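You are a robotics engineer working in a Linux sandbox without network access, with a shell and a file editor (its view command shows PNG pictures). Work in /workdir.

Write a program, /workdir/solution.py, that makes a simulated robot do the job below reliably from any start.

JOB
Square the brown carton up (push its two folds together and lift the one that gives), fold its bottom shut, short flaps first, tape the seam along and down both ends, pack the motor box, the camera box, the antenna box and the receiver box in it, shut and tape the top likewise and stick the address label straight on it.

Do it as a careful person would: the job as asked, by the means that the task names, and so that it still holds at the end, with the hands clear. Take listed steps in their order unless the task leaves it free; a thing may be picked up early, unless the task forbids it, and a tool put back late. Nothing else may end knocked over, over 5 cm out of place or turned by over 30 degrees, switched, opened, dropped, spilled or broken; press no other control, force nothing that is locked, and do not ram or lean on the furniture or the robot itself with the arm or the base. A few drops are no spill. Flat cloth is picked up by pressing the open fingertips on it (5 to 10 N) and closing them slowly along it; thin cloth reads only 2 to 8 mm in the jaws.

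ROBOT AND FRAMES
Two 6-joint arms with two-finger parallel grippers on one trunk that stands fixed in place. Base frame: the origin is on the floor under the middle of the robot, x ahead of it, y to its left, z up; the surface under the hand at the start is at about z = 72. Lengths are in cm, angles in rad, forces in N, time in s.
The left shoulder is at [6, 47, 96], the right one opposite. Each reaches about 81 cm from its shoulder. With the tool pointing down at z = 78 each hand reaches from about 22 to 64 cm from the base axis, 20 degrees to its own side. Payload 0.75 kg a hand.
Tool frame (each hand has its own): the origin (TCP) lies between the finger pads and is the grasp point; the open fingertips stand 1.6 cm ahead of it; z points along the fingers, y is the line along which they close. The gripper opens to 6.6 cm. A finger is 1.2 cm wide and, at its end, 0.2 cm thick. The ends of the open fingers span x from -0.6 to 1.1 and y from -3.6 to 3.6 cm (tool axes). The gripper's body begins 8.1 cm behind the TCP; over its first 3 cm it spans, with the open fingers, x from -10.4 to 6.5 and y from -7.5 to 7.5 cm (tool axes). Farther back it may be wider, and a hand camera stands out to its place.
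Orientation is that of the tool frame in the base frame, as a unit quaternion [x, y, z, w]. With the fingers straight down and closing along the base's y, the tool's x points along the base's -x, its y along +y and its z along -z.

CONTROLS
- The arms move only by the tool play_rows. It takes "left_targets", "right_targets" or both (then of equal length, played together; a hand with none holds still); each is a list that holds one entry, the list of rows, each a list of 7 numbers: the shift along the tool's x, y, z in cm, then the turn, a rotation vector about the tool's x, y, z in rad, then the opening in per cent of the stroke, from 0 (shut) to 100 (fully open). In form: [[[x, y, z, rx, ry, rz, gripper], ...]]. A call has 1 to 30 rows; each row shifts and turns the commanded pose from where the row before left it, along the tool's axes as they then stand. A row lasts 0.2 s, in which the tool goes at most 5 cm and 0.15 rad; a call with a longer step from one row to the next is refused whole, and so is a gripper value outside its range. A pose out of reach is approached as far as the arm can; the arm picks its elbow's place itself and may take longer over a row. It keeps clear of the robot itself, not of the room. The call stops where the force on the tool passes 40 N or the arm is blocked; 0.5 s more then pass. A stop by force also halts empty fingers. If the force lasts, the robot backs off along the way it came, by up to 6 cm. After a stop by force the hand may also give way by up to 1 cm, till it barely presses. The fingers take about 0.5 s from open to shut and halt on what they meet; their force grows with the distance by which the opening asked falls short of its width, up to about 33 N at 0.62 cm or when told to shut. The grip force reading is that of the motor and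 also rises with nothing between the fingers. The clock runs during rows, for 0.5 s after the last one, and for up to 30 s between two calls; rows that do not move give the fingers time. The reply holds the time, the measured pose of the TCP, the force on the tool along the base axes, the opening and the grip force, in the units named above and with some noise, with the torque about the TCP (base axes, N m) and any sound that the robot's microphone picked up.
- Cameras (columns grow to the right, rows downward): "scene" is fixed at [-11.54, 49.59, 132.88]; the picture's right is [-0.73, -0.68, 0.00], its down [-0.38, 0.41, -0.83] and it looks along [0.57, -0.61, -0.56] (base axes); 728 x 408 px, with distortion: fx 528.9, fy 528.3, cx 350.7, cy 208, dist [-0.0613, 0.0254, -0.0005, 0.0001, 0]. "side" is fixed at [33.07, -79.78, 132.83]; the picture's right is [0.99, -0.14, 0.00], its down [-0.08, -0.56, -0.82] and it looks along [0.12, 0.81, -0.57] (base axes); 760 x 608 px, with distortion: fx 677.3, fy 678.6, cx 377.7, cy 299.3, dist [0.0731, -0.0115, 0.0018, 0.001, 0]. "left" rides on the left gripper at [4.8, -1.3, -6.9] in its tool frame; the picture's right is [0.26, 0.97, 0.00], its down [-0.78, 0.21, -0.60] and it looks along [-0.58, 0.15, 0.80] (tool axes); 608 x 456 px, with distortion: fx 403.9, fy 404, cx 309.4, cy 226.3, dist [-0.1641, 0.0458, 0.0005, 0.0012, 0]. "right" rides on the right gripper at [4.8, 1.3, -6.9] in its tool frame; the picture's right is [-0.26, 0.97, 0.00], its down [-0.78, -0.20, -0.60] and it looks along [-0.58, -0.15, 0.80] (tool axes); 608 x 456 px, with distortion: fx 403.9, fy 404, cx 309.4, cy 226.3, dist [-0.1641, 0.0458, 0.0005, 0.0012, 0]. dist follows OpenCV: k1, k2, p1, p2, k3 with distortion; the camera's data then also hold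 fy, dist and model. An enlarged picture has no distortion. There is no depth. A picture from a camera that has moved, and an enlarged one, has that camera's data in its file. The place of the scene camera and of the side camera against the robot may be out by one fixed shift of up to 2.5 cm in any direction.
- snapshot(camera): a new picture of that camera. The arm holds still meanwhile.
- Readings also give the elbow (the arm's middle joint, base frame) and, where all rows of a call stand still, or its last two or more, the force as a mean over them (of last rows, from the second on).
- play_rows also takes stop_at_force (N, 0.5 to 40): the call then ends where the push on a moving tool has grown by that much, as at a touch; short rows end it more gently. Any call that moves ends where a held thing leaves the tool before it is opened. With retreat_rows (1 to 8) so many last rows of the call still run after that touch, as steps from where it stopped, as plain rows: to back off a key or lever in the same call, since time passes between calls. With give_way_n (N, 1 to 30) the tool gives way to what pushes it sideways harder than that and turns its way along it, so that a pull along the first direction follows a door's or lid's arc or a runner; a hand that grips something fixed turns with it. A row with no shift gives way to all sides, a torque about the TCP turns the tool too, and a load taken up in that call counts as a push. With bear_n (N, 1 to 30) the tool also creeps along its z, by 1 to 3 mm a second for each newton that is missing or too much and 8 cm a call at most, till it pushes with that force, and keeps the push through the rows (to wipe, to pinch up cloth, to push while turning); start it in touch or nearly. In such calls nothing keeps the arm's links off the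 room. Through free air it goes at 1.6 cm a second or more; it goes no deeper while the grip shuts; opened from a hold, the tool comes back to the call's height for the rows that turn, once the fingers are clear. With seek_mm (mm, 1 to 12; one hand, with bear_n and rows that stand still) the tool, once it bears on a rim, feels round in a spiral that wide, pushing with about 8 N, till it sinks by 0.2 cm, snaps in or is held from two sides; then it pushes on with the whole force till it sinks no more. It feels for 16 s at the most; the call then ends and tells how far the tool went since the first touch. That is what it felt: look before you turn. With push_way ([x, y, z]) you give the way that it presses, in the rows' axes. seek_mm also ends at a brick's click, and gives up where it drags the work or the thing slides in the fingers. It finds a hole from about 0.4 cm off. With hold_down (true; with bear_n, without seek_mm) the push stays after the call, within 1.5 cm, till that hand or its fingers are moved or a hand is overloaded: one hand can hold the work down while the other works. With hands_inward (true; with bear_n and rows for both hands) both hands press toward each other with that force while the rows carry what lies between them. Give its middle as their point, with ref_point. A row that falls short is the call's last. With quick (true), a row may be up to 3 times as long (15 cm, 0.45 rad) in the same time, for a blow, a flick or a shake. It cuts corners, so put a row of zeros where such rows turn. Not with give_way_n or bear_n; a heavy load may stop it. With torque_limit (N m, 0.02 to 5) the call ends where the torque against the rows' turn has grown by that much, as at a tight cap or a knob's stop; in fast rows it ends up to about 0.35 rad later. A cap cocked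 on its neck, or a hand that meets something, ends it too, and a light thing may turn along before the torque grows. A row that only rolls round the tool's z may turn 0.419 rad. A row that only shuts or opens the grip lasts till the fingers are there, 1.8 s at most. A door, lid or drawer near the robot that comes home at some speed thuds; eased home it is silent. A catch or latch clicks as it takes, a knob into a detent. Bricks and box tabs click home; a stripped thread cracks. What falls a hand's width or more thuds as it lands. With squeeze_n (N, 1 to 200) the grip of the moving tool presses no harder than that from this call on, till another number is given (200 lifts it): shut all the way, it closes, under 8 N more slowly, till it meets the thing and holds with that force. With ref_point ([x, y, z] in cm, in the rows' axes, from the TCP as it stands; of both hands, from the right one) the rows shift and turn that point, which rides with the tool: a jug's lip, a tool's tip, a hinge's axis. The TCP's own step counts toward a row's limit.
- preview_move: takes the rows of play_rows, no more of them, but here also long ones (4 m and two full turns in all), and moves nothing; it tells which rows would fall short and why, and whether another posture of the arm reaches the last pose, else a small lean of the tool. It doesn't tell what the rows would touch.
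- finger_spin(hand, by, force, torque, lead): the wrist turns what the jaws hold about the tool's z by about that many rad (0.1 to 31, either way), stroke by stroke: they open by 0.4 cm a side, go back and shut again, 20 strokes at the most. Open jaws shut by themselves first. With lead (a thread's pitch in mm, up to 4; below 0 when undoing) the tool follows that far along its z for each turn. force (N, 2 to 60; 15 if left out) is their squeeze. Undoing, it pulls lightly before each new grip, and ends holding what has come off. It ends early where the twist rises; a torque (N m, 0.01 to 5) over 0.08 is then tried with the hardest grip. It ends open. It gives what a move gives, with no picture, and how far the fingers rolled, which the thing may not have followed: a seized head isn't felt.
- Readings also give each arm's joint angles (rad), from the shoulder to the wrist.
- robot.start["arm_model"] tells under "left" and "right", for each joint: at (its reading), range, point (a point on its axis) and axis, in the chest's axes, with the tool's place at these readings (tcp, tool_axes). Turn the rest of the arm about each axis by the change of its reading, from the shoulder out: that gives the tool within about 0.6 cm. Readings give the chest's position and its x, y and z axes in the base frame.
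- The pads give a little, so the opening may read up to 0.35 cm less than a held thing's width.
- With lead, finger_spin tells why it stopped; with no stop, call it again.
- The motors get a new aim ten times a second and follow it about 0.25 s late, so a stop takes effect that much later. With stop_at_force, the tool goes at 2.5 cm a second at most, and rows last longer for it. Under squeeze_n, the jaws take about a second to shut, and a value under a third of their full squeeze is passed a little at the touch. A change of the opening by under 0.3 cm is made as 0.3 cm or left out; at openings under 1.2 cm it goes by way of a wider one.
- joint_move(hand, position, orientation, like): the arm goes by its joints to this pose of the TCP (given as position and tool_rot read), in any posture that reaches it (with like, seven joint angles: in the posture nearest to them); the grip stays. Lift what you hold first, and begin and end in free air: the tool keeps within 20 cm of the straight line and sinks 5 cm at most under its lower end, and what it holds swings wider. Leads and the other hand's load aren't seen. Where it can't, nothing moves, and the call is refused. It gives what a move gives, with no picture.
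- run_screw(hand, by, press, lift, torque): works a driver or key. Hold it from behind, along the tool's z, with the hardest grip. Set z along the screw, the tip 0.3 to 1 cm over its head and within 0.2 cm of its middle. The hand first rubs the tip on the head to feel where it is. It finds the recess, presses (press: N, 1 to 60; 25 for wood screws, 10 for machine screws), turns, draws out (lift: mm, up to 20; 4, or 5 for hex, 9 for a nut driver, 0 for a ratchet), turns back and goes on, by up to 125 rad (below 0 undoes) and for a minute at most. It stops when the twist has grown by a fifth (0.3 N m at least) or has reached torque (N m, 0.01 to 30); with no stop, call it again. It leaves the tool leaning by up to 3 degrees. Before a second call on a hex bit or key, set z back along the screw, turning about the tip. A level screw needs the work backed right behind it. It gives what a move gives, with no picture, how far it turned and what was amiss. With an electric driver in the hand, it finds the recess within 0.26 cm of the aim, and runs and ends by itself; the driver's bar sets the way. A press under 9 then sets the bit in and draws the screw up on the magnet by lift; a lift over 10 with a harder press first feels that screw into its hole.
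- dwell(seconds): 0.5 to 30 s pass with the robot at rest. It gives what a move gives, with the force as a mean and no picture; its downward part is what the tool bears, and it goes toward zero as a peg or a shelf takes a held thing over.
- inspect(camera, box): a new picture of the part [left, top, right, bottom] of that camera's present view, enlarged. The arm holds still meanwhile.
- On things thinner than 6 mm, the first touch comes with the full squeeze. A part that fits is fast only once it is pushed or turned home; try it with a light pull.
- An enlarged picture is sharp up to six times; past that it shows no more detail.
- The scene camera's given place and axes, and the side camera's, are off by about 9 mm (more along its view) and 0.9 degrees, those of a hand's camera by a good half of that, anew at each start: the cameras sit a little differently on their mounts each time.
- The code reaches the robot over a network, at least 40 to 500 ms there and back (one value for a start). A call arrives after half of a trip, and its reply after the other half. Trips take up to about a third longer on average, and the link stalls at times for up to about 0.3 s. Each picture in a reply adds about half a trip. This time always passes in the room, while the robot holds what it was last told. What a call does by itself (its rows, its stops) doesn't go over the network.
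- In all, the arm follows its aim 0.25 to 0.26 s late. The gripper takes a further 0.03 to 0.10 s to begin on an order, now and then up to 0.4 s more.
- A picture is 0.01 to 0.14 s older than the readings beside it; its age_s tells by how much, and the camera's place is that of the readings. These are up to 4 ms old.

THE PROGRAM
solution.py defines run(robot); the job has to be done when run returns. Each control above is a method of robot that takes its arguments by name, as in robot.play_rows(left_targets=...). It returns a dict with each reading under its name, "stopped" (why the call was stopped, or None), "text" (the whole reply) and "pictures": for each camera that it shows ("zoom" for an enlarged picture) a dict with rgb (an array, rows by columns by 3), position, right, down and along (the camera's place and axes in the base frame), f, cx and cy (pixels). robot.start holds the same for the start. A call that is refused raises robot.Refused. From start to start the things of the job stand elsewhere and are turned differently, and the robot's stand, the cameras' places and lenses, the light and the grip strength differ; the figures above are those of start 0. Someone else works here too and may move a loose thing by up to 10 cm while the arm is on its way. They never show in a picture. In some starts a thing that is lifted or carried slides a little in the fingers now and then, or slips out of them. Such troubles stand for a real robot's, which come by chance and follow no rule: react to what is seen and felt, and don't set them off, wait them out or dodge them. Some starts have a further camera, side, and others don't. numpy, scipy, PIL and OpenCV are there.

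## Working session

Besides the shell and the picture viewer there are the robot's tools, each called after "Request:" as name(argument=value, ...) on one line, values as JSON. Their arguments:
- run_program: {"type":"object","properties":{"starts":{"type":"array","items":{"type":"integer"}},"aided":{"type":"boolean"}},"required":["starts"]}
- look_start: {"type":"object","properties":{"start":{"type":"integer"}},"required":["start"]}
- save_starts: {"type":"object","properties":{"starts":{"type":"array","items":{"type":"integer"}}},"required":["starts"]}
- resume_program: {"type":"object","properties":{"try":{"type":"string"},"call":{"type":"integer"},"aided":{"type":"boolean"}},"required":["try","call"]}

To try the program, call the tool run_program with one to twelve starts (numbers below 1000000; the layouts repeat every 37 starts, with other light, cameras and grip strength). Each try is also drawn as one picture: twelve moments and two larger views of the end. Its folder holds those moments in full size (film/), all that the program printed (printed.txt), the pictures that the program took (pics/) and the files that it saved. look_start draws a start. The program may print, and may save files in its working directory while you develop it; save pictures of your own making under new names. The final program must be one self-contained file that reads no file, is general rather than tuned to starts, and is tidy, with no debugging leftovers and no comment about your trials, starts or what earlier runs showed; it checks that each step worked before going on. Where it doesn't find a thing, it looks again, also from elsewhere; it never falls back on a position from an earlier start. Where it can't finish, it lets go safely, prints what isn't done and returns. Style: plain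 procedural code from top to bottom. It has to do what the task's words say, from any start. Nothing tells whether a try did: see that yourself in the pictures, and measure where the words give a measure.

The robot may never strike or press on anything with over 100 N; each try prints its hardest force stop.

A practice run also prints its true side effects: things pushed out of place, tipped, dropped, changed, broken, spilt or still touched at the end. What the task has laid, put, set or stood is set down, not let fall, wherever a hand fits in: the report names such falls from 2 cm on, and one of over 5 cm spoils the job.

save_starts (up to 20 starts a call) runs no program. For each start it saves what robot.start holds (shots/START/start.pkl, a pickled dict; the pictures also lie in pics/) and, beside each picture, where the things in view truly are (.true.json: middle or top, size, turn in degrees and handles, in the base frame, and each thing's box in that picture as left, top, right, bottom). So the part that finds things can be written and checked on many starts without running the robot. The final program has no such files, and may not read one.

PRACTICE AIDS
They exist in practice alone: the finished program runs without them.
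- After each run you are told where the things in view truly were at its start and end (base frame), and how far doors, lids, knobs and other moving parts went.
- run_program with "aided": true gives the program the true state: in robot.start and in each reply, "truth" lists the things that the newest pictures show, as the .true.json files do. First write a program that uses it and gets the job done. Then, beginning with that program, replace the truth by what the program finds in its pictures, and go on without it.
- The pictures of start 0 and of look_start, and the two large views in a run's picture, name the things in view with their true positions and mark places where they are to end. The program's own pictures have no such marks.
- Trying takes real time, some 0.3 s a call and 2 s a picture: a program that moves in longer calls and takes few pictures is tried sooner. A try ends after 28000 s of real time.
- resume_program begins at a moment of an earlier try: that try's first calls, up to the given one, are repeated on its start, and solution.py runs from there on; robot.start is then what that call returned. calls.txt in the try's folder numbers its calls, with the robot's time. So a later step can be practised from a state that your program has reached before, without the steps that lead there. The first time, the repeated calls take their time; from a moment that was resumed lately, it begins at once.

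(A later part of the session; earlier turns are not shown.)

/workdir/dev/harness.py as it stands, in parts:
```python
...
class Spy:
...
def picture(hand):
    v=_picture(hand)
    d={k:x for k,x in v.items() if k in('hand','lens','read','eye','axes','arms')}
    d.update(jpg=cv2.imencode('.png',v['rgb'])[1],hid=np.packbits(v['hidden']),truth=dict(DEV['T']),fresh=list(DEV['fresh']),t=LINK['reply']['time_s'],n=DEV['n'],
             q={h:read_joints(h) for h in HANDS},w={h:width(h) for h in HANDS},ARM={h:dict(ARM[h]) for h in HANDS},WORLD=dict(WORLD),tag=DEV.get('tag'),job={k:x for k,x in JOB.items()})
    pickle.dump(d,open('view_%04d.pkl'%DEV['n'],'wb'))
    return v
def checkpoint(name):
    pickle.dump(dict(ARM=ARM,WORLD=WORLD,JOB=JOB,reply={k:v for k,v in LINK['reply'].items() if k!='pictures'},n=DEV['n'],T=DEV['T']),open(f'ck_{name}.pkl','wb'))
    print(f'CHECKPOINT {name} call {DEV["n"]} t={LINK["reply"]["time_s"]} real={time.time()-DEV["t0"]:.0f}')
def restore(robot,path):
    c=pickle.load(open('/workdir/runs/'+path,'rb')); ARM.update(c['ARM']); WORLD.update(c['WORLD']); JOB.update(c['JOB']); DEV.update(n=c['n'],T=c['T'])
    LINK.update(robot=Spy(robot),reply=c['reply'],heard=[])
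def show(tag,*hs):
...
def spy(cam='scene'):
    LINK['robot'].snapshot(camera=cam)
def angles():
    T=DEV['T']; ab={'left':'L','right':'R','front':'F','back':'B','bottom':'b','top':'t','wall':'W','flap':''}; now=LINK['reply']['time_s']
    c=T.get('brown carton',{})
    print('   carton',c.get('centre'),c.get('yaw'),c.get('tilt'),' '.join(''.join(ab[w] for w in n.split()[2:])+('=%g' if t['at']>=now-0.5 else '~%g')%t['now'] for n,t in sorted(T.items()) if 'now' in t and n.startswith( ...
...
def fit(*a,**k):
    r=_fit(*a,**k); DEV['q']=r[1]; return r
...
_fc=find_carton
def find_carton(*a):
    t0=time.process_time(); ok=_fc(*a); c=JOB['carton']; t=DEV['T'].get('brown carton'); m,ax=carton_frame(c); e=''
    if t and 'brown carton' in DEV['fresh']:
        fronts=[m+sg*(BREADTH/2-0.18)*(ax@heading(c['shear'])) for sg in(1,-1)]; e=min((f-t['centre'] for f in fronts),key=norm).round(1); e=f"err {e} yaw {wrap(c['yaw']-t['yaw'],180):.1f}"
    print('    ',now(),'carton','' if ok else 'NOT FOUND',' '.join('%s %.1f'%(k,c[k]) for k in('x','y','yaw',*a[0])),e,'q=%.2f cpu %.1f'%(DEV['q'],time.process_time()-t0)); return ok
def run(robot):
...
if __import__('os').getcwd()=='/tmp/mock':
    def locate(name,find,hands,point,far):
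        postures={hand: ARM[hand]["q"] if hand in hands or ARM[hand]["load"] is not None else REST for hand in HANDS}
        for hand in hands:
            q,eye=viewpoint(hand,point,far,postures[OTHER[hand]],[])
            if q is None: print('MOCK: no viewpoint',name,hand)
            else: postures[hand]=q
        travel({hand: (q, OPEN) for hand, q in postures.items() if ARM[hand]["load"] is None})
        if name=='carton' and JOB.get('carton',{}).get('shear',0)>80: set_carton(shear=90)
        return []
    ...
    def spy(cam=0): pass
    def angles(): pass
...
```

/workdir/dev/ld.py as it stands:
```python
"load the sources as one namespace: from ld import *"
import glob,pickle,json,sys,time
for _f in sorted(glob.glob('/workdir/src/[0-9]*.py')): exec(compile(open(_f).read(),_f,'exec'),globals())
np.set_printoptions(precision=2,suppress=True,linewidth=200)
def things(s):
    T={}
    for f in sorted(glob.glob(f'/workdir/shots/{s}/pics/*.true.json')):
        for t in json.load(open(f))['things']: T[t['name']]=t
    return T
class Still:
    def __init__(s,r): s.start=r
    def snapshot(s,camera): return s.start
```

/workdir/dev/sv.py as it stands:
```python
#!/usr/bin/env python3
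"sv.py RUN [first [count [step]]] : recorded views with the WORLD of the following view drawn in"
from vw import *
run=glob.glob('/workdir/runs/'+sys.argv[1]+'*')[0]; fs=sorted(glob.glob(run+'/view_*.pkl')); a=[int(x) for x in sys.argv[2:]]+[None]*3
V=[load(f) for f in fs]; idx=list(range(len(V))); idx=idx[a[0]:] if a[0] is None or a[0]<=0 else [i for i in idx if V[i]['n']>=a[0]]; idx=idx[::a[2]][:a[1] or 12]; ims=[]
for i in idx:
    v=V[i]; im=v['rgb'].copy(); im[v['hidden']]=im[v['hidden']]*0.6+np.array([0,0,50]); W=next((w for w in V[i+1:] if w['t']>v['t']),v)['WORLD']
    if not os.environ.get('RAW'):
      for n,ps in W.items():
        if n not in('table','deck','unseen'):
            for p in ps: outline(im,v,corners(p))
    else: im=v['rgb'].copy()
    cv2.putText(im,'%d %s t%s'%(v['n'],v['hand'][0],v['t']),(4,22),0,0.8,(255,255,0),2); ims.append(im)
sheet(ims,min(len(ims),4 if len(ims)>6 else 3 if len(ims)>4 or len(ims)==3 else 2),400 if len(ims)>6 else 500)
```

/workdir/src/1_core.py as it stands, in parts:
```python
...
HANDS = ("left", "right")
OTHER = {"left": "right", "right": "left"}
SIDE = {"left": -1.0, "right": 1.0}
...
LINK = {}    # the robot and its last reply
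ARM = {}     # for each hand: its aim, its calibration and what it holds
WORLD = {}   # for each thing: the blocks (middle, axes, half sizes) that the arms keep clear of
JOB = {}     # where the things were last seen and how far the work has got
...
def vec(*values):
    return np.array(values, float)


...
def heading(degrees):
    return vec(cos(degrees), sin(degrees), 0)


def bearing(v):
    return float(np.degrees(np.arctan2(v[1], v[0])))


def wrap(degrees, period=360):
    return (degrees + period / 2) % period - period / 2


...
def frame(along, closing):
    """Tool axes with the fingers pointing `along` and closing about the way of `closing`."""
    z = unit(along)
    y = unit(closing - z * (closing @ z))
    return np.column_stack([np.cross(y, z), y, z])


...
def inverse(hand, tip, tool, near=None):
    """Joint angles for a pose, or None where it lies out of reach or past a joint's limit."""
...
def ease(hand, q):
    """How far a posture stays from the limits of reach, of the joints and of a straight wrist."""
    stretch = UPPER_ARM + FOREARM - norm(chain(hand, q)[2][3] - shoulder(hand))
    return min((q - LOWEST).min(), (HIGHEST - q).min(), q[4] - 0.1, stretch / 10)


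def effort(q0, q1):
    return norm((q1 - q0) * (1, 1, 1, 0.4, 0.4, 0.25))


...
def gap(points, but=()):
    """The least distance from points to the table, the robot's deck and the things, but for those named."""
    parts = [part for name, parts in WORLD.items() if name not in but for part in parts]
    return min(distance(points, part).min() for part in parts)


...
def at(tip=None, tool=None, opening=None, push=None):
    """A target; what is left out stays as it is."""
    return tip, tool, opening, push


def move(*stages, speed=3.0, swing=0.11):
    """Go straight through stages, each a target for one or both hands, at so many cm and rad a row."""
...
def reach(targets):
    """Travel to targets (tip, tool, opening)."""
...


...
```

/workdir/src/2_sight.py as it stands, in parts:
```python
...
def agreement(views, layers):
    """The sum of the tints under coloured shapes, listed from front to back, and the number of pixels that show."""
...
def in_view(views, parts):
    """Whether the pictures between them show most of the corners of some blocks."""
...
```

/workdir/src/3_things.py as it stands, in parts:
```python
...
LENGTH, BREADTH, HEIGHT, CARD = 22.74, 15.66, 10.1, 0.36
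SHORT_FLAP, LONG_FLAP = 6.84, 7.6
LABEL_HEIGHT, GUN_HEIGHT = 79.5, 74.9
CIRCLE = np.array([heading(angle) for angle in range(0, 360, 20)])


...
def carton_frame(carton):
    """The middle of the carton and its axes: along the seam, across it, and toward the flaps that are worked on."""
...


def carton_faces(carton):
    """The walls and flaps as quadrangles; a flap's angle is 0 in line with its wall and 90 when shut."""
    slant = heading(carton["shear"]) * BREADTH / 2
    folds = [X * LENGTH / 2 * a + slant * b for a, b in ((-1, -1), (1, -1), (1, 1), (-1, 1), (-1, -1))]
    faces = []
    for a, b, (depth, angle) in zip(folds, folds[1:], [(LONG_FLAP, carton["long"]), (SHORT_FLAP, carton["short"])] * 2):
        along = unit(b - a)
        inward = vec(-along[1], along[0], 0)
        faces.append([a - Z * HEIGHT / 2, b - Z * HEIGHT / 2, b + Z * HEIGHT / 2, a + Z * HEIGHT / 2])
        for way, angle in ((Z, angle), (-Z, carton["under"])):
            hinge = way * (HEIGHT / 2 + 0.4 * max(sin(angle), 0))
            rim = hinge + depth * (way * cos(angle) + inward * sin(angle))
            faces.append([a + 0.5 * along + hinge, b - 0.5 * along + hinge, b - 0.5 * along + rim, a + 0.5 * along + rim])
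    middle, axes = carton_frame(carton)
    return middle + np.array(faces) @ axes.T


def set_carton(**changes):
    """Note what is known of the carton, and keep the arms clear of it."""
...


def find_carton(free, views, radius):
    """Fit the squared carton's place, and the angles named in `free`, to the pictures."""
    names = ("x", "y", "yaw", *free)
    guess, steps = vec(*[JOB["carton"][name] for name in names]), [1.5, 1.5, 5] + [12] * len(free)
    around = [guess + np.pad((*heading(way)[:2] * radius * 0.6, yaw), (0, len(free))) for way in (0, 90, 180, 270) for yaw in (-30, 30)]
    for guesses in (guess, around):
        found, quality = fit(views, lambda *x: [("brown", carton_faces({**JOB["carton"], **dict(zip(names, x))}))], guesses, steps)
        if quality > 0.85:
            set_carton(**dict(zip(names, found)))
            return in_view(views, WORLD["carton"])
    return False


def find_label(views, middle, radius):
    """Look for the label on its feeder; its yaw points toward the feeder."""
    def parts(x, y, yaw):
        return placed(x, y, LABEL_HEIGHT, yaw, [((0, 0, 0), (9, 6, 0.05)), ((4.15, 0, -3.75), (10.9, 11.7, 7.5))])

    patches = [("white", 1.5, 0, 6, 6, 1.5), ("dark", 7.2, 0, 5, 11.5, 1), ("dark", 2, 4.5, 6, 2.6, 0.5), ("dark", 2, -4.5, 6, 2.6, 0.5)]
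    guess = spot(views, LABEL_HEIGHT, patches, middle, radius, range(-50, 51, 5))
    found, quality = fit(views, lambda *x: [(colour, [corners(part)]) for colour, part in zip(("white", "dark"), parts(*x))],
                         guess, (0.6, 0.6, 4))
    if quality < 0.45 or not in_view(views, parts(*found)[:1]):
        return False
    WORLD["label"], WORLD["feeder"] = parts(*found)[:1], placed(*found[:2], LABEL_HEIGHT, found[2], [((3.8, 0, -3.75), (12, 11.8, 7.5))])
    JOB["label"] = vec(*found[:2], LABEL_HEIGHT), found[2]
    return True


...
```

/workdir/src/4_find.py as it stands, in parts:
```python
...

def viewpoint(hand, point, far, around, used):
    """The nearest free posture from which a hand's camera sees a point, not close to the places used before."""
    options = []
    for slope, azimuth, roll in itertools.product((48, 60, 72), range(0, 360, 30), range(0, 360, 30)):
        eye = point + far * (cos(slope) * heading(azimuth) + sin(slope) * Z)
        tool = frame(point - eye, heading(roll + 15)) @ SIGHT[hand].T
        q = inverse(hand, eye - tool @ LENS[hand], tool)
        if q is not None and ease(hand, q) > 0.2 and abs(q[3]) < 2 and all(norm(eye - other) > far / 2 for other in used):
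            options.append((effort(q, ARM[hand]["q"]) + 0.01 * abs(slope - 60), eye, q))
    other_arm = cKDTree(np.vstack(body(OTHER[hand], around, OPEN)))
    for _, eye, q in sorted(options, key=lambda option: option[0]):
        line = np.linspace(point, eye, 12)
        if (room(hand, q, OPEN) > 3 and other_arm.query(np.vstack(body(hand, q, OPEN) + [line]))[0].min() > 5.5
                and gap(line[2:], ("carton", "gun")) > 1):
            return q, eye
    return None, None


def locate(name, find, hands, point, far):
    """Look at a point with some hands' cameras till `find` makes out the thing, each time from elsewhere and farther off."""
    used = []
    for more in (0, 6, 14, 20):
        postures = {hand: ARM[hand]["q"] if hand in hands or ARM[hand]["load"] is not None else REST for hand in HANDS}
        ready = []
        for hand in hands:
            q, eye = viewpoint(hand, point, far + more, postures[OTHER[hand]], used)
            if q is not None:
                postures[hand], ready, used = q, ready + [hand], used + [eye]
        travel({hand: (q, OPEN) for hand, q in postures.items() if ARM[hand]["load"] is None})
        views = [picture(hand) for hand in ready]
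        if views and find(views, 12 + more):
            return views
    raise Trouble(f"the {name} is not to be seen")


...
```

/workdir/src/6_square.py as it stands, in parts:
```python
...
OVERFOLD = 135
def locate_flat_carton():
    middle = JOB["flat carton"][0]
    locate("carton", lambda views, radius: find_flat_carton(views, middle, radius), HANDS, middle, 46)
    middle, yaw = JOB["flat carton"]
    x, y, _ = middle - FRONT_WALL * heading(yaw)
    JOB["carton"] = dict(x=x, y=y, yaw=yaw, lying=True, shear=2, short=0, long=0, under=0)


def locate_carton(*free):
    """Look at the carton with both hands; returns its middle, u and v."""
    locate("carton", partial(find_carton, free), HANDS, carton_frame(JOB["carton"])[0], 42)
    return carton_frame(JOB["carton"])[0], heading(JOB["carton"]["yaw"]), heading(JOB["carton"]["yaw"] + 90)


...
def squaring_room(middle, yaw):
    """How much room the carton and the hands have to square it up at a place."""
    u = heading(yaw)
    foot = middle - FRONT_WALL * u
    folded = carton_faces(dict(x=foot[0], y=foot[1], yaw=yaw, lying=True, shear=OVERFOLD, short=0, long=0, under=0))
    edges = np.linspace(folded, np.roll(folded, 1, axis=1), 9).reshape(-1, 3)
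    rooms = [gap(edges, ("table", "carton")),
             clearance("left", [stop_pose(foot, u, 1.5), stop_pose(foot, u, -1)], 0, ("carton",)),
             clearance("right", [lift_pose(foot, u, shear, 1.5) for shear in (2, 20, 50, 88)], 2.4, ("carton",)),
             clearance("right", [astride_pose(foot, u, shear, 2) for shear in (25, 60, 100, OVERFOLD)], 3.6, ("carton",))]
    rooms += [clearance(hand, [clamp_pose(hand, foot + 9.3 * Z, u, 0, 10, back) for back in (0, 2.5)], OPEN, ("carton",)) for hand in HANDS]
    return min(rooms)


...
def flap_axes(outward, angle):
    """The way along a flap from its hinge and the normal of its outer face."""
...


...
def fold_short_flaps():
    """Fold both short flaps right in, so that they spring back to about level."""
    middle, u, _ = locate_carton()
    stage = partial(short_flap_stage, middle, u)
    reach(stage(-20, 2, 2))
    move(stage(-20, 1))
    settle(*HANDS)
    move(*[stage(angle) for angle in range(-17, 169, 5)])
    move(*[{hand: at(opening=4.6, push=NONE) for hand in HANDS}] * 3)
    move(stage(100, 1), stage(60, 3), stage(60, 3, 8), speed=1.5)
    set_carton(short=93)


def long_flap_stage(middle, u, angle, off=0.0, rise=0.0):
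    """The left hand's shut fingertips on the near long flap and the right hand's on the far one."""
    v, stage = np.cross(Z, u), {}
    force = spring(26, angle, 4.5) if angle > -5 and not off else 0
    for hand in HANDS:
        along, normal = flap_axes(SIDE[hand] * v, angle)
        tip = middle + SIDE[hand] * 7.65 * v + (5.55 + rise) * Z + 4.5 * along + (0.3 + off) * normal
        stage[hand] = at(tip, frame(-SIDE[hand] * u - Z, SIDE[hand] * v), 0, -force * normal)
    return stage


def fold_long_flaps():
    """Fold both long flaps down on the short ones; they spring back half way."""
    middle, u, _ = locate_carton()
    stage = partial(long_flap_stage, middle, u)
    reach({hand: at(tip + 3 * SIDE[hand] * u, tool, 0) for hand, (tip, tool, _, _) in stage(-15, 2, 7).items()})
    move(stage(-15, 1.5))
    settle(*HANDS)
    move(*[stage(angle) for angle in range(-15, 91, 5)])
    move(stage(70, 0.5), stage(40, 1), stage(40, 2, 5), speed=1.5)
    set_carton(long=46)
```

Request:
resume_program(try="068_start0", call=111, aided=true)

```text
start 0: the program ran to its end; ended at 310 s after 67 calls; force stops 0; side effects: ct motor is still touched; ct camera is still touched; ct antenna is still touched; ct receiver is still touched; picture: runs/070_start0/film.png
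truly, at the start (base frame, cm): brown carton middle [44.3, -10.8, 72.2], turned -108.0 degrees; motor box middle [37.4, 23.9, 74.0], turned 157.0 degrees; brown carton inside top [40.1, -9.4, 79.8], turned -108.0 degrees; camera box middle [31.3, 6.9, 73.8], turned 117.0 degrees; antenna box middle [46.6, 22.0, 73.4], turned -79.0 degrees; receiver box middle [41.0, 9.2, 73.2], turned 88.0 degrees; address label middle [56.1, 13.2, 79.5], turned -66.0 degrees; label feeder middle [59.6, 14.8, 75.7], turned -66.0 degrees; brown carton left bottom flap middle [37.3, -4.9, 72.8], turned to 0.0 degrees (shut 90.0, open 0.0); brown carton back bottom flap middle [31.3, -22.4, 73.1], turned to 0.0 degrees (shut 90.0, open 0.0); brown carton front bottom flap middle [35.9, -8.1, 72.2], turned to 0.0 degrees (shut 90.0, open 0.0); brown carton back wall middle [39.8, -25.1, 73.1], turned to 178.0 degrees (shut 90.0, open 0.0); brown carton right bottom flap middle [30.6, -25.8, 72.4], turned to -0.0 degrees (shut 90.0, open 0.0); brown carton left wall middle [45.4, -7.5, 72.8], turned to 2.0 degrees (shut 90.0, open 0.0); brown carton right wall middle [38.7, -28.4, 72.4], turned to 2.0 degrees (shut 90.0, open 0.0); brown carton back top flap middle [48.2, -27.8, 73.1], turned to 0.0 degrees (shut 90.0, open 0.0)
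truly, at the end (base frame, cm): brown carton middle [30.7, -7.6, 84.6], turned -107.0 degrees; motor box middle [13.9, 4.6, 85.3], turned 89.0 degrees; camera box middle [14.1, -5.1, 85.1], turned 178.0 degrees; antenna box middle [4.0, 4.7, 84.7], turned 179.0 degrees; receiver box middle [3.9, -4.9, 84.5], turned -1.0 degrees; address label middle [56.1, 13.2, 79.5], turned -66.0 degrees; brown carton front bottom flap middle [33.1, -8.4, 92.5], turned to 42.1 degrees (shut 90.0, open 0.0); brown carton right bottom flap middle [35.8, -16.9, 89.4], turned to 88.9 degrees (shut 90.0, open 0.0); brown carton back bottom flap middle [44.8, -11.9, 93.5], turned to 8.9 degrees (shut 90.0, open 0.0); brown carton right wall middle [34.7, -20.5, 84.6], turned to 90.6 degrees (shut 90.0, open 0.0); brown carton left bottom flap middle [40.2, -2.8, 89.4], turned to 89.3 degrees (shut 90.0, open 0.0); brown carton back wall middle [45.4, -12.0, 84.6], turned to 89.4 degrees (shut 90.0, open 0.0); brown carton left wall middle [41.3, 0.8, 84.6], turned to 90.6 degrees (shut 90.0, open 0.0); brown carton right top flap middle [34.7, -20.5, 76.2], turned to -0.0 degrees (shut 90.0, open 0.0)
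truly, parts that move: brown carton left bottom flap turns from 90 (shut) to 0 (open) degrees: 0 at the start, 0 to 166.4 on the way, 89.3 at the end; brown carton back bottom flap turns from 90 (shut) to 0 (open) degrees: 0 at the start, 0 to 23.2 on the way, 8.9 at the end; brown carton front bottom flap turns from 90 (shut) to 0 (open) degrees: 0 at the start, 0 to 86.1 on the way, 42.1 at the end; brown carton back wall turns from 90 (shut) to 0 (open) degrees: 178 at the start, 83.9 to 178 on the way, 89.4 at the end; brown carton right bottom flap turns from 90 (shut) to 0 (open) degrees: -0 at the start, -0 to 165.9 on the way, 88.9 at the end; brown carton left wall turns from 90 (shut) to 0 (open) degrees: 2 at the start, 2 to 96.1 on the way, 90.6 at the end; brown carton right wall turns from 90 (shut) to 0 (open) degrees: 2 at the start, 2 to 96.1 on the way, 90.6 at the end; brown carton back top flap turns from 90 (shut) to 0 (open) degrees: 0 at the start, -6.1 to 1.5 on the way, -1.2 at the end
     193.7 carton  x 39.2 y -11.5 yaw -83.0 shear 82.4 err [-0.2  0.4 -0. ] yaw 1.0 q=0.95 cpu 0.5
     209.6 carton  x 38.9 y -11.4 yaw -82.9 shear 86.0 err [-0.2  0.7 -0. ] yaw 1.1 q=0.96 cpu 0.4
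     224.9 carton  x 38.8 y -11.3 yaw -82.9 shear 88.8 err [-0.2  0.7 -0. ] yaw 1.1 q=0.95 cpu 0.4
   carton [39.0, -12.0, 72.2] -84.0 0 Bb=0 Bt=0 BW=91.2 Fb~0.1 Ft~0.6 Lb=0.3 Lt=0 LW=88.8 Rb=0 Rt=-0 RW=88.8
CHECKPOINT squared call 138 t=224.9 real=81
[39. -9. 72.] 0.8495744300000001
   carton [31.4, -9.4, 84.6] -90.0 90 Bb=0 Bt~0.5 BW=91 Fb=0.1 Ft~0.6 Lb=0.3 Lt=0 LW=89 Rb=0 Rt=-0 RW=89
CHECKPOINT stood call 147 t=247.9 real=102
     251.1 carton  x 38.9 y -9.0 yaw -89.5 err [-0.2  0.3  0.1] yaw 0.5 q=0.92 cpu 0.3
   carton [31.6, -9.2, 84.6] -91.0 90 Bb=0 Bt~1.5 BW=90.7 Fb=0.1 Ft~0.6 Lb=89.6 Lt=-0 LW=89.3 Rb=89.1 Rt=-0 RW=89.3
CHECKPOINT shorts call 158 t=271.3 real=123
     274.0 carton  x 39.2 y -8.9 yaw -90.0 err [-0.   0.3  0.1] yaw 1.0 q=0.88 cpu 0.3
   carton [30.7, -7.6, 84.6] -107.0 90 Bb=8.9 Bt=-1.2 BW=89.4 Fb=42.1 Ft=1.5 Lb=89.3 Lt~-0 LW=90.6 Rb=88.9 Rt~-0 RW=90.6
CHECKPOINT longs call 169 t=290.1 real=143
     292.3 carton NOT FOUND x 39.2 y -8.9 yaw -90.0 long 46.0 err [ 0.9 -1.3  0.1] yaw 17.0 q=0.82 cpu 2.6
     299.5 carton NOT FOUND x 39.2 y -8.9 yaw -90.0 long 46.0 err [ 0.9 -1.3  0.1] yaw 17.0 q=0.77 cpu 2.4
     309.4 carton  x 38.9 y -9.8 yaw -106.3 long 75.5 err [ 0.8 -0.   0.1] yaw 0.7 q=0.95 cpu 0.2
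END t 309.4 calls 178 real 166
```

View /workdir/runs/070_start0/film.png

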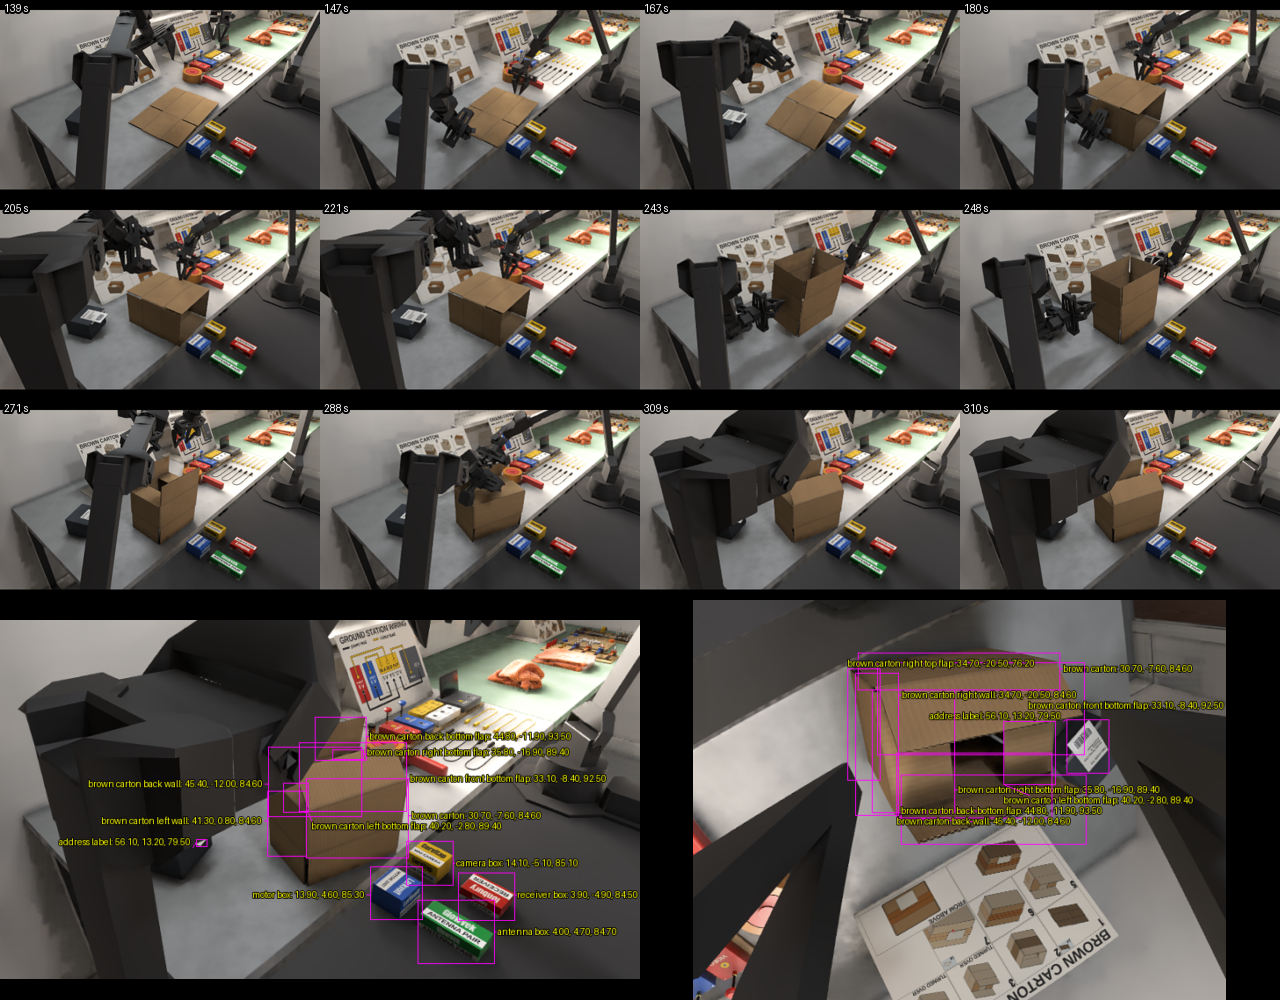

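```bash
cd /workdir && tail -22 runs/070_start0/calls.txt | cut -c1-200; ls runs/070_start0 runs/070_start0/film; cat dev/e20.py | head -30
```

```text
157 271.3 s play_rows
158 271.4 s snapshot
159 274.0 s play_rows
160 274.1 s snapshot
161 274.3 s snapshot
162 279.0 s play_rows
163 280.4 s play_rows
164 281.2 s play_rows
165 282.0 s play_rows
166 282.8 s play_rows
167 287.9 s play_rows
168 290.1 s play_rows
169 290.2 s snapshot
170 292.3 s play_rows
171 292.4 s snapshot
172 292.6 s snapshot
173 299.5 s play_rows
174 299.6 s snapshot
175 299.7 s snapshot
176 303.3 s play_rows
177 309.4 s play_rows
178 309.5 s snapshot
runs/070_start0:
calls.txt
ck_longs.pkl
ck_shorts.pkl
ck_squared.pkl
ck_stood.pkl
film
film.png
pics
printed.txt
solution.py
view_0122.pkl
view_0123.pkl
view_0129.pkl
view_0130.pkl
view_0136.pkl
view_0137.pkl
view_0149.pkl
view_0150.pkl
view_0160.pkl
view_0161.pkl
view_0171.pkl
view_0172.pkl
view_0174.pkl
view_0175.pkl
view_0178.pkl

runs/070_start0/film:
00_139s.png
01_147s.png
02_167s.png
03_180s.png
04_205s.png
05_221s.png
06_243s.png
07_248s.png
08_271s.png
09_288s.png
10_309s.png
11_310s.png
def main(robot):
    restore(robot,'029_start18/ck_shorts.pkl')
    C=S['pics']['side']['position']; P=A(32,4,114); ray=unit(P-C); zt=unit(np.cross(ray,Z)); zt=zt*np.sign(zt[1])
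    jmove({'left':(A(50,40,100),frame(A(1,0,-1),(0,1,0)),0)}); shift('right',10*Z)
    ims=[]
    for y,g in ((ray*1,100),(np.cross(zt,ray),100),(np.cross(zt,ray),0)):
        R=max((frame(zt,s*y) for s in (1,-1)),key=lambda R:margin(ik('right',P,R)))
        jmove({'right':(P,R,g)},learn=True); settle('right'); p,R=pose('right'); pic=zoom('side',p-9*R[:,2],19)
        k=0 if abs(R[:,0]@ray)<0.5 else 1
        im=ortho(pic,p-14*R[:,k]+3*R[:,2],R[:,k],-R[:,2],28,28,20); im=(255*(im/255.)**0.55).astype('u1')
        for i in range(0,29,2):
            cv2.line(im,(i*20,0),(i*20,8),(255,255,0)); cv2.putText(im,str(i-14),(i*20-6,20),0,0.35,(255,255,0))
            cv2.line(im,(0,i*20+20),(8,i*20+20),(255,255,0)); cv2.putText(im,str(2-i),(10,i*20+24),0,0.35,(255,255,0))
            for j in range(1,28,2): cv2.circle(im,(i*20,j*20),1,(0,255,0),-1)
        ims.append(im[...,::-1])
    cv2.imwrite('grip.png',np.hstack(ims))
    M,u,v=standing(); shift('right',A(0,-25,0))
    def at(th,r=5,gap=0,up=0):
        out={}; x=np.radians(th); a=np.radians(45)
        for h in HANDS:
            s=SIDE[h]; f=Z*np.cos(x)-s*v*np.sin(x); n=s*v*np.cos(x)+Z*np.sin(x)
            R=frame(-s*u*np.cos(a)-Z*np.sin(a),s*v)
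            out[h]=(tipgo(M+s*7.65*v+5.55*Z+r*f+(0.25+gap)*n+up*Z,R),R,0)
        return out
    jmove(at(0,5.5,3,6),learn=True); both([at(0,5.5,1.5)],learn=True); settle(*HANDS); show('pre'); look()
    last=-10
    for th in (15,30,45,70,90):
        both([at(x,5.5) for x in np.linspace(last,th,4)[1:]],v=0.7,w=0.1); show('at%d'%th); look(); last=th
        if S['r']['stopped']: break
    checkpoint('longs')
```

```bash
cd /workdir && python3 - <<'E'
import re
p='src/3_things.py'; s=open(p).read()
s=s.replace('''    for a, b, (depth, angle) in zip(folds, folds[1:], [(LONG_FLAP, carton["long"]), (SHORT_FLAP, carton["short"])] * 2):
''','''    for a, b, depth, flap in zip(folds, folds[1:], (LONG_FLAP, SHORT_FLAP) * 2, FLAPS):
''').replace('''((Z, angle), (-Z, carton["under"]))''','''((Z, carton[flap]), (-Z, carton["under"]))''')
s=s.replace('''SHORT_FLAP, LONG_FLAP = 6.84, 7.6
''','''SHORT_FLAP, LONG_FLAP = 6.84, 7.6
FLAPS = ("near", "right", "far", "left")
UNFOLDED = dict.fromkeys((*FLAPS, "under"), 0)
''')
a=s.index('def find_carton('); b=s.index('def find_label(')
s=s[:a]+'''def find_carton(free, views, radius):
    """Fit the squared carton's place, and the angles named in `free`, to the pictures."""
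    names = [name for name in ("x", "y", "yaw", *free) if name not in FLAPS]
    carton, steps = dict(JOB["carton"]), (1.5, 1.5, 5, 12)[:len(names)]

    def model(*values, **changes):
        return [("brown", carton_faces({**carton, **dict(zip(names, values)), **changes}))]

    guess = vec(*[carton[name] for name in names])
    around = [guess + np.pad((*heading(way)[:2] * radius * 0.6, yaw), (0, len(names) - 3)) for way in (0, 90, 180, 270) for yaw in (-30, 30)]
    for guesses in (guess, around):
        found, quality = fit(views, model, guesses, steps)
        flaps = [flap for flap in FLAPS if flap in free]
        for flap in flaps * 2:
            expected = JOB["carton"][flap]
            carton[flap] = max(expected + np.arange(-180, 181, 6), key=lambda angle: -1e9 if not -95 < angle < 100 else
                               agreement(views, model(*found, **{flap: angle}))[0] - 2 * abs(angle - expected))
            found, quality = fit(views, model, found, np.divide(steps, 2)) if flap == flaps[-1] else (found, quality)
        if quality > 0.85:
            set_carton(**{**carton, **dict(zip(names, found))})
            return in_view(views, WORLD["carton"])
    return False


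'''+s[b:]
open(p,'w').write(s)
p='src/4_find.py'; s=open(p).read()
s=s.replace('def viewpoint(hand, point, far, around, used):','def viewpoint(hand, point, far, around, used, line):')
s=s.replace('''not close to the places used before."""''','''not close to the places used before.

    Where a line is given, the camera looks along it from its own end if it can.
    """''')
s=s.replace('''            options.append((effort(q, ARM[hand]["q"]) + 0.01 * abs(slope - 60), eye, q))''',
'''            askew = 0.01 * abs(slope - 60) if line is None else 0.05 * slope + 0.04 * abs(wrap(azimuth - bearing(SIDE[hand] * line)))
            options.append((effort(q, ARM[hand]["q"]) + askew, eye, q))''')
s=s.replace('''        line = np.linspace(point, eye, 12)''','''        sight = np.linspace(point, eye, 12)''').replace('+ [line]))','+ [sight]))').replace('gap(line[2:]','gap(sight[2:]')
s=s.replace('def locate(name, find, hands, point, far):','def locate(name, find, hands, point, far, line=None):').replace('postures[OTHER[hand]], used)','postures[OTHER[hand]], used, line)')
s=s.replace('''    used = []
    for more''','''    used, views = [], []
    for more''').replace('''        views = [picture(hand) for hand in ready]
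''','''        views = [view for view in views if view["hand"] not in ready] + [picture(hand) for hand in ready]
''')
open(p,'w').write(s)
p='src/6_square.py'; s=open(p).read()
s=s.replace('shear=2, short=0, long=0, under=0)','shear=2, **UNFOLDED)').replace('shear=OVERFOLD, short=0, long=0, under=0)','shear=OVERFOLD, **UNFOLDED)')
s=s.replace('''    """Look at the carton with both hands; returns its middle, u and v."""
    locate("carton", partial(find_carton, free), HANDS, carton_frame(JOB["carton"])[0], 42)
    return carton_frame(JOB["carton"])[0], heading(JOB["carton"]["yaw"]), heading(JOB["carton"]["yaw"] + 90)
''','''    """Look at the carton with both hands; returns its middle and u."""
    middle, axes = carton_frame(JOB["carton"])
    locate("carton", partial(find_carton, free), HANDS, middle, 42, None if JOB["carton"]["lying"] else axes[:, 0] * np.sign(-axes[1, 0]))
    return carton_frame(JOB["carton"])[0], heading(JOB["carton"]["yaw"])
''')
s=s.replace('middle, u, _ = locate_carton()','middle, u = locate_carton(*FLAPS)').replace('set_carton(short=93)','set_carton(left=90, right=90)').replace('set_carton(long=46)','set_carton(near=44, far=44)')
s=s.replace('at(tip, frame(-SIDE[hand] * u - Z, SIDE[hand] * v), 0, -force * normal)','at(tip, frame(-0.8 * SIDE[hand] * u - 0.5 * normal - 0.45 * Z, SIDE[hand] * v), 0, -force * normal)')
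s=s.replace('''    reach({hand: at(tip + 3 * SIDE[hand] * u, tool, 0) for hand, (tip, tool, _, _) in stage(-15, 2, 7).items()})
    move(stage(-15, 1.5))''','''    reach({hand: at(tip + 6 * SIDE[hand] * u, tool, 0) for hand, (tip, tool, _, _) in stage(-5, 2, 4).items()})
    move(stage(-5, 1.3))''').replace("for angle in range(-15, 91, 5)","for angle in range(-10, 91, 5)")
open(p,'w').write(s)
p='dev/harness.py'; s=open(p).read()
s=s.replace("def locate(name,find,hands,point,far):","def locate(name,find,hands,point,far,line=None):").replace("postures[OTHER[hand]],[])","postures[OTHER[hand]],[],line)")
s=s.replace("    LINK.update(robot=Spy(robot),reply=c['reply'],heard=[])","    LINK.update(robot=Spy(robot),reply=c['reply'],heard=[]); k=JOB.get('carton',{})\n    if 'short' in k: k.update(left=k['short'],right=k.pop('short'),near=k['long'],far=k.pop('long'))")
s=s.replace("' '.join('%s %.1f'%(k,c[k]) for k in('x','y','yaw',*a[0]))","' '.join('%s %.1f'%(k,c[k]) for k in('x','y','yaw')),*('%s%.0f'%(k[0].upper(),c[k]) for k in a[0])")
open(p,'w').write(s)
E
cat > dev/m5.py <<'E'
def main(robot):
    restore(robot,'070_start0/ck_shorts.pkl')
    fold_long_flaps(); spy(); angles(); checkpoint('longs')
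    locate_carton(*FLAPS)
    for k in FLAPS:
        set_carton(near=44,far=44,left=90,right=90); set_carton(**{k:0}); locate_carton(*FLAPS)
E
dev/mk dev/m5.py && dev/mock.py 0 070_start0/ck_shorts.pkl
```

```text
04:13:35
Traceback (most recent call last):
  File "/workdir/solution.py", line 1480, in run
    try: main(robot)
         ~~~~^^^^^^^
  File "/workdir/solution.py", line 1500, in main
    fold_long_flaps(); spy(); angles(); checkpoint('longs')
    ~~~~~~~~~~~~~~~^^
  File "/workdir/solution.py", line 1411, in fold_long_flaps
    move(*[stage(angle) for angle in range(-10, 91, 5)])
    ~~~~^^^^^^^^^^^^^^^^^^^^^^^^^^^^^^^^^^^^^^^^^^^^^^^^
  File "/workdir/solution.py", line 408, in move
    raise Trouble("a straight move leaves the arm's reach")
<run_path>.Trouble: a straight move leaves the arm's reach
END t 284.7 calls 162 real 0
MOCK OK 4 calls 284.7 s
```

Request:
resume_program(try="070_start0", call=158, aided=true)

```text
start 0: the program ran to its end; ended at 296 s after 12 calls; force stops 0; side effects: ct motor is still touched; ct camera is still touched; ct antenna is still touched; ct receiver is still touched; picture: runs/071_start0/film.png
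truly, at the start (base frame, cm): brown carton middle [44.3, -10.8, 72.2], turned -108.0 degrees; motor box middle [37.4, 23.9, 74.0], turned 157.0 degrees; brown carton inside top [40.1, -9.4, 79.8], turned -108.0 degrees; camera box middle [31.3, 6.9, 73.8], turned 117.0 degrees; antenna box middle [46.6, 22.0, 73.4], turned -79.0 degrees; receiver box middle [41.0, 9.2, 73.2], turned 88.0 degrees; address label middle [56.1, 13.2, 79.5], turned -66.0 degrees; label feeder middle [59.6, 14.8, 75.7], turned -66.0 degrees; brown carton left bottom flap middle [37.3, -4.9, 72.8], turned to 0.0 degrees (shut 90.0, open 0.0); brown carton back bottom flap middle [31.3, -22.4, 73.1], turned to 0.0 degrees (shut 90.0, open 0.0); brown carton front bottom flap middle [35.9, -8.1, 72.2], turned to 0.0 degrees (shut 90.0, open 0.0); brown carton back wall middle [39.8, -25.1, 73.1], turned to 178.0 degrees (shut 90.0, open 0.0); brown carton right bottom flap middle [30.6, -25.8, 72.4], turned to -0.0 degrees (shut 90.0, open 0.0); brown carton left wall middle [45.4, -7.5, 72.8], turned to 2.0 degrees (shut 90.0, open 0.0); brown carton right wall middle [38.7, -28.4, 72.4], turned to 2.0 degrees (shut 90.0, open 0.0); brown carton back top flap middle [48.2, -27.8, 73.1], turned to 0.0 degrees (shut 90.0, open 0.0)
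truly, at the end (base frame, cm): brown carton middle [31.6, -9.2, 84.6], turned -91.0 degrees; motor box middle [13.9, 4.6, 85.3], turned 89.0 degrees; brown carton inside top [39.2, -9.3, 89.1], turned -91.0 degrees; camera box middle [14.1, -5.1, 85.1], turned 178.0 degrees; antenna box middle [4.1, 4.7, 84.7], turned 179.0 degrees; receiver box middle [3.9, -4.9, 84.5], turned -1.0 degrees; address label middle [56.1, 13.2, 79.5], turned -66.0 degrees; brown carton front bottom flap middle [31.6, -9.2, 93.5], turned to 0.1 degrees (shut 90.0, open 0.0); brown carton back bottom flap middle [46.9, -9.6, 93.5], turned to 0.0 degrees (shut 90.0, open 0.0); brown carton back wall middle [46.9, -9.6, 84.6], turned to 90.7 degrees (shut 90.0, open 0.0); brown carton left bottom flap middle [39.3, -2.0, 89.3], turned to 89.6 degrees (shut 90.0, open 0.0); brown carton right bottom flap middle [39.2, -16.8, 89.4], turned to 89.1 degrees (shut 90.0, open 0.0); brown carton left wall middle [39.4, 1.8, 84.6], turned to 89.3 degrees (shut 90.0, open 0.0); brown carton right wall middle [39.1, -20.6, 84.6], turned to 89.3 degrees (shut 90.0, open 0.0); brown carton back top flap middle [46.8, -9.6, 75.8], turned to 1.3 degrees (shut 90.0, open 0.0); brown carton front top flap middle [31.6, -9.2, 75.8], turned to 0.1 degrees (shut 90.0, open 0.0)
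truly, parts that move: brown carton left bottom flap turns from 90 (shut) to 0 (open) degrees: 0 at the start, 0 to 166.4 on the way, 89.6 at the end; brown carton back bottom flap turns from 90 (shut) to 0 (open) degrees: 0 at the start, 0 to 0 on the way, 0 at the end; brown carton front bottom flap turns from 90 (shut) to 0 (open) degrees: 0 at the start, 0 to 0.1 on the way, 0.1 at the end; brown carton back wall turns from 90 (shut) to 0 (open) degrees: 178 at the start, 83.9 to 178 on the way, 90.7 at the end; brown carton right bottom flap turns from 90 (shut) to 0 (open) degrees: -0 at the start, -0 to 165.9 on the way, 89.1 at the end; brown carton left wall turns from 90 (shut) to 0 (open) degrees: 2 at the start, 2 to 96.1 on the way, 89.3 at the end; brown carton right wall turns from 90 (shut) to 0 (open) degrees: 2 at the start, 2 to 96.1 on the way, 89.3 at the end; brown carton back top flap turns from 90 (shut) to 0 (open) degrees: 0 at the start, 0 to 1.5 on the way, 1.3 at the end
     275.7 carton NOT FOUND x 38.9 y -9.0 yaw -89.5 N0 R93 F0 L93 err [-0.4  0.1  0.1] yaw 1.5 q=0.84 cpu 2.6
     281.9 carton  x 39.4 y -8.7 yaw -89.4 N0 R93 F6 L93 err [0.1 0.4 0.1] yaw 1.6 q=0.94 cpu 1.4
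Traceback (most recent call last):
  File "solution.py", line 1480, in run
    try: main(robot)
         ~~~~^^^^^^^
  File "solution.py", line 1500, in main
    fold_long_flaps(); spy(); angles(); checkpoint('longs')
    ~~~~~~~~~~~~~~~^^
  File "solution.py", line 1411, in fold_long_flaps
    move(*[stage(angle) for angle in range(-10, 91, 5)])
    ~~~~^^^^^^^^^^^^^^^^^^^^^^^^^^^^^^^^^^^^^^^^^^^^^^^^
  File "solution.py", line 408, in move
    raise Trouble("a straight move leaves the arm's reach")
<run_path>.Trouble: a straight move leaves the arm's reach
END t 295.6 calls 170 real 122
```

```bash
cd /workdir/dev && cat vw.py && cat > t11.py <<'E'
from ld import *
u,v=-Y,X
for zc in (84.6,77.5):
 for hand in HANDS:
  s=SIDE[hand]
  for sg in (1,-1):
    out=[]
    for ang in (-45,-5,20,45,70,90):
        along,normal=flap_axes(s*v,ang)
        tip=vec(39.5,-10,zc)+s*7.65*v+5.55*Z+4.5*along+0.3*normal
        q=inverse(hand,tip,frame(-0.8*s*u-0.5*normal-0.45*Z,sg*s*v))
        out.append('None' if q is None else '%.2f %s'%(ease(hand,q),q[3:].round(1)))
    print(zc,hand,sg,out)
E
python3 t11.py; RAW=1 ./sv.py 071 -4
```

```text
from ld import *
import os
def load(f):
    d=pickle.load(open(f,'rb')); d['rgb']=cv2.imdecode(d['jpg'],1); d['hidden']=np.unpackbits(d['hid']).reshape(456,608)>0; d.setdefault('arms',{h:(d['q'][h],d['w'][h]) for h in HANDS}); return d
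def start_of(run): return int(run.rstrip('/').split('start')[-1])
def surveyed(run,redo=False):
    run='/workdir/runs/'+run; V=[load(f) for f in sorted(glob.glob(run+'/view_*.pkl'))][:16]
    c=pickle.load(open(run+'/ck_survey.pkl','rb')); ARM.update(c['ARM']); LINK['reply']=c['reply']; WORLD.clear()
    if redo or not os.path.exists(run+'/cal.pkl'):
        P=calibrate(V); pickle.dump((P,{h:(ARM[h]['offset'],ARM[h]['mount'],ARM[h]['white']) for h in HANDS}),open(run+'/cal.pkl','wb'))
    P,cal=pickle.load(open(run+'/cal.pkl','rb'))
    for h in HANDS: ARM[h]['offset'],ARM[h]['mount'],ARM[h]['white']=cal[h]
    for v in V: place(v,*cal[v['hand']][:2]); hide_arms(v,14)
    T=dict(c['T']); T.update({k:v for k,v in things(start_of(run)%37).items() if k not in T})
    return V,P,T
def tblock(t): return block(t['centre'],turn(Z,t['yaw']),t['size'])
def outline(im,v,pts,col=(0,255,0)):
    if ((pts-v['eye'])@v['axes'][:,2]).min()<1: return
    cv2.polylines(im,[cv2.convexHull(np.round(project(v,pts)*8).astype(np.int32))],True,col,1,cv2.LINE_AA,3)
def sheet(ims,n,w=480,f='/workdir/v/a.jpg'):
    ims=[cv2.resize(i,(w,int(w*ims[0].shape[0]/ims[0].shape[1])),interpolation=cv2.INTER_AREA) for i in ims]; ims+=[ims[0]*0]*(-len(ims)%n)
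    cv2.imwrite(f,np.vstack([np.hstack(ims[i:i+n]) for i in range(0,len(ims),n)])[...,::-1],[cv2.IMWRITE_JPEG_QUALITY,90])
RUNS=[os.path.basename(os.path.dirname(f)) for f in sorted(glob.glob('/workdir/runs/*/ck_survey.pkl'))]
84.6 left 1 ['None', '0.18 [-2.4  0.3 -0.9]', '0.05 [-0.7  0.2 -2.7]', '0.27 [0.1 0.4 2.7]', '0.51 [0.4 0.6 2.4]', '0.52 [0.6 0.8 2.2]']
84.6 left -1 ['None', '0.18 [-2.4  0.3  2.2]', '0.05 [-0.7  0.2  0.5]', '0.27 [ 0.1  0.4 -0.5]', '0.51 [ 0.4  0.6 -0.8]', '0.52 [ 0.6  0.8 -0.9]']
84.6 right 1 ['0.23 [1.4 1.6 1.2]', '0.34 [1.1 1.6 1.5]', '0.49 [1.  1.5 1.6]', '0.64 [0.9 1.3 1.7]', '0.76 [0.8 1.1 1.7]', '0.74 [0.8 0.8 1.6]']
84.6 right -1 ['0.23 [ 1.4  1.6 -1.9]', '0.34 [ 1.1  1.6 -1.6]', '0.49 [ 1.   1.5 -1.5]', '0.64 [ 0.9  1.3 -1.5]', '0.76 [ 0.8  1.1 -1.5]', '0.74 [ 0.8  0.8 -1.5]']
77.5 left 1 ['None', '0.32 [-2.7  0.4 -0.6]', '0.02 [-2.1  0.1 -1.3]', '0.10 [0.3 0.2 2.5]', '0.36 [0.5 0.5 2.2]', '0.43 [0.7 0.6 2.1]']
77.5 left -1 ['None', '0.32 [-2.7  0.4  2.5]', '0.02 [-2.1  0.1  1.9]', '0.10 [ 0.3  0.2 -0.6]', '0.36 [ 0.5  0.5 -0.9]', '0.43 [ 0.7  0.6 -1.1]']
77.5 right 1 ['0.08 [1.4 1.6 1.1]', '0.23 [1.1 1.6 1.4]', '0.39 [1.  1.4 1.5]', '0.54 [0.9 1.2 1.5]', '0.65 [0.9 0.9 1.5]', '0.62 [1.  0.7 1.4]']
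77.5 right -1 ['0.08 [ 1.4  1.6 -2. ]', '0.23 [ 1.1  1.6 -1.8]', '0.39 [ 1.   1.4 -1.7]', '0.54 [ 0.9  1.2 -1.6]', '0.65 [ 0.9  0.9 -1.6]', '0.62 [ 1.   0.7 -1.7]']
```

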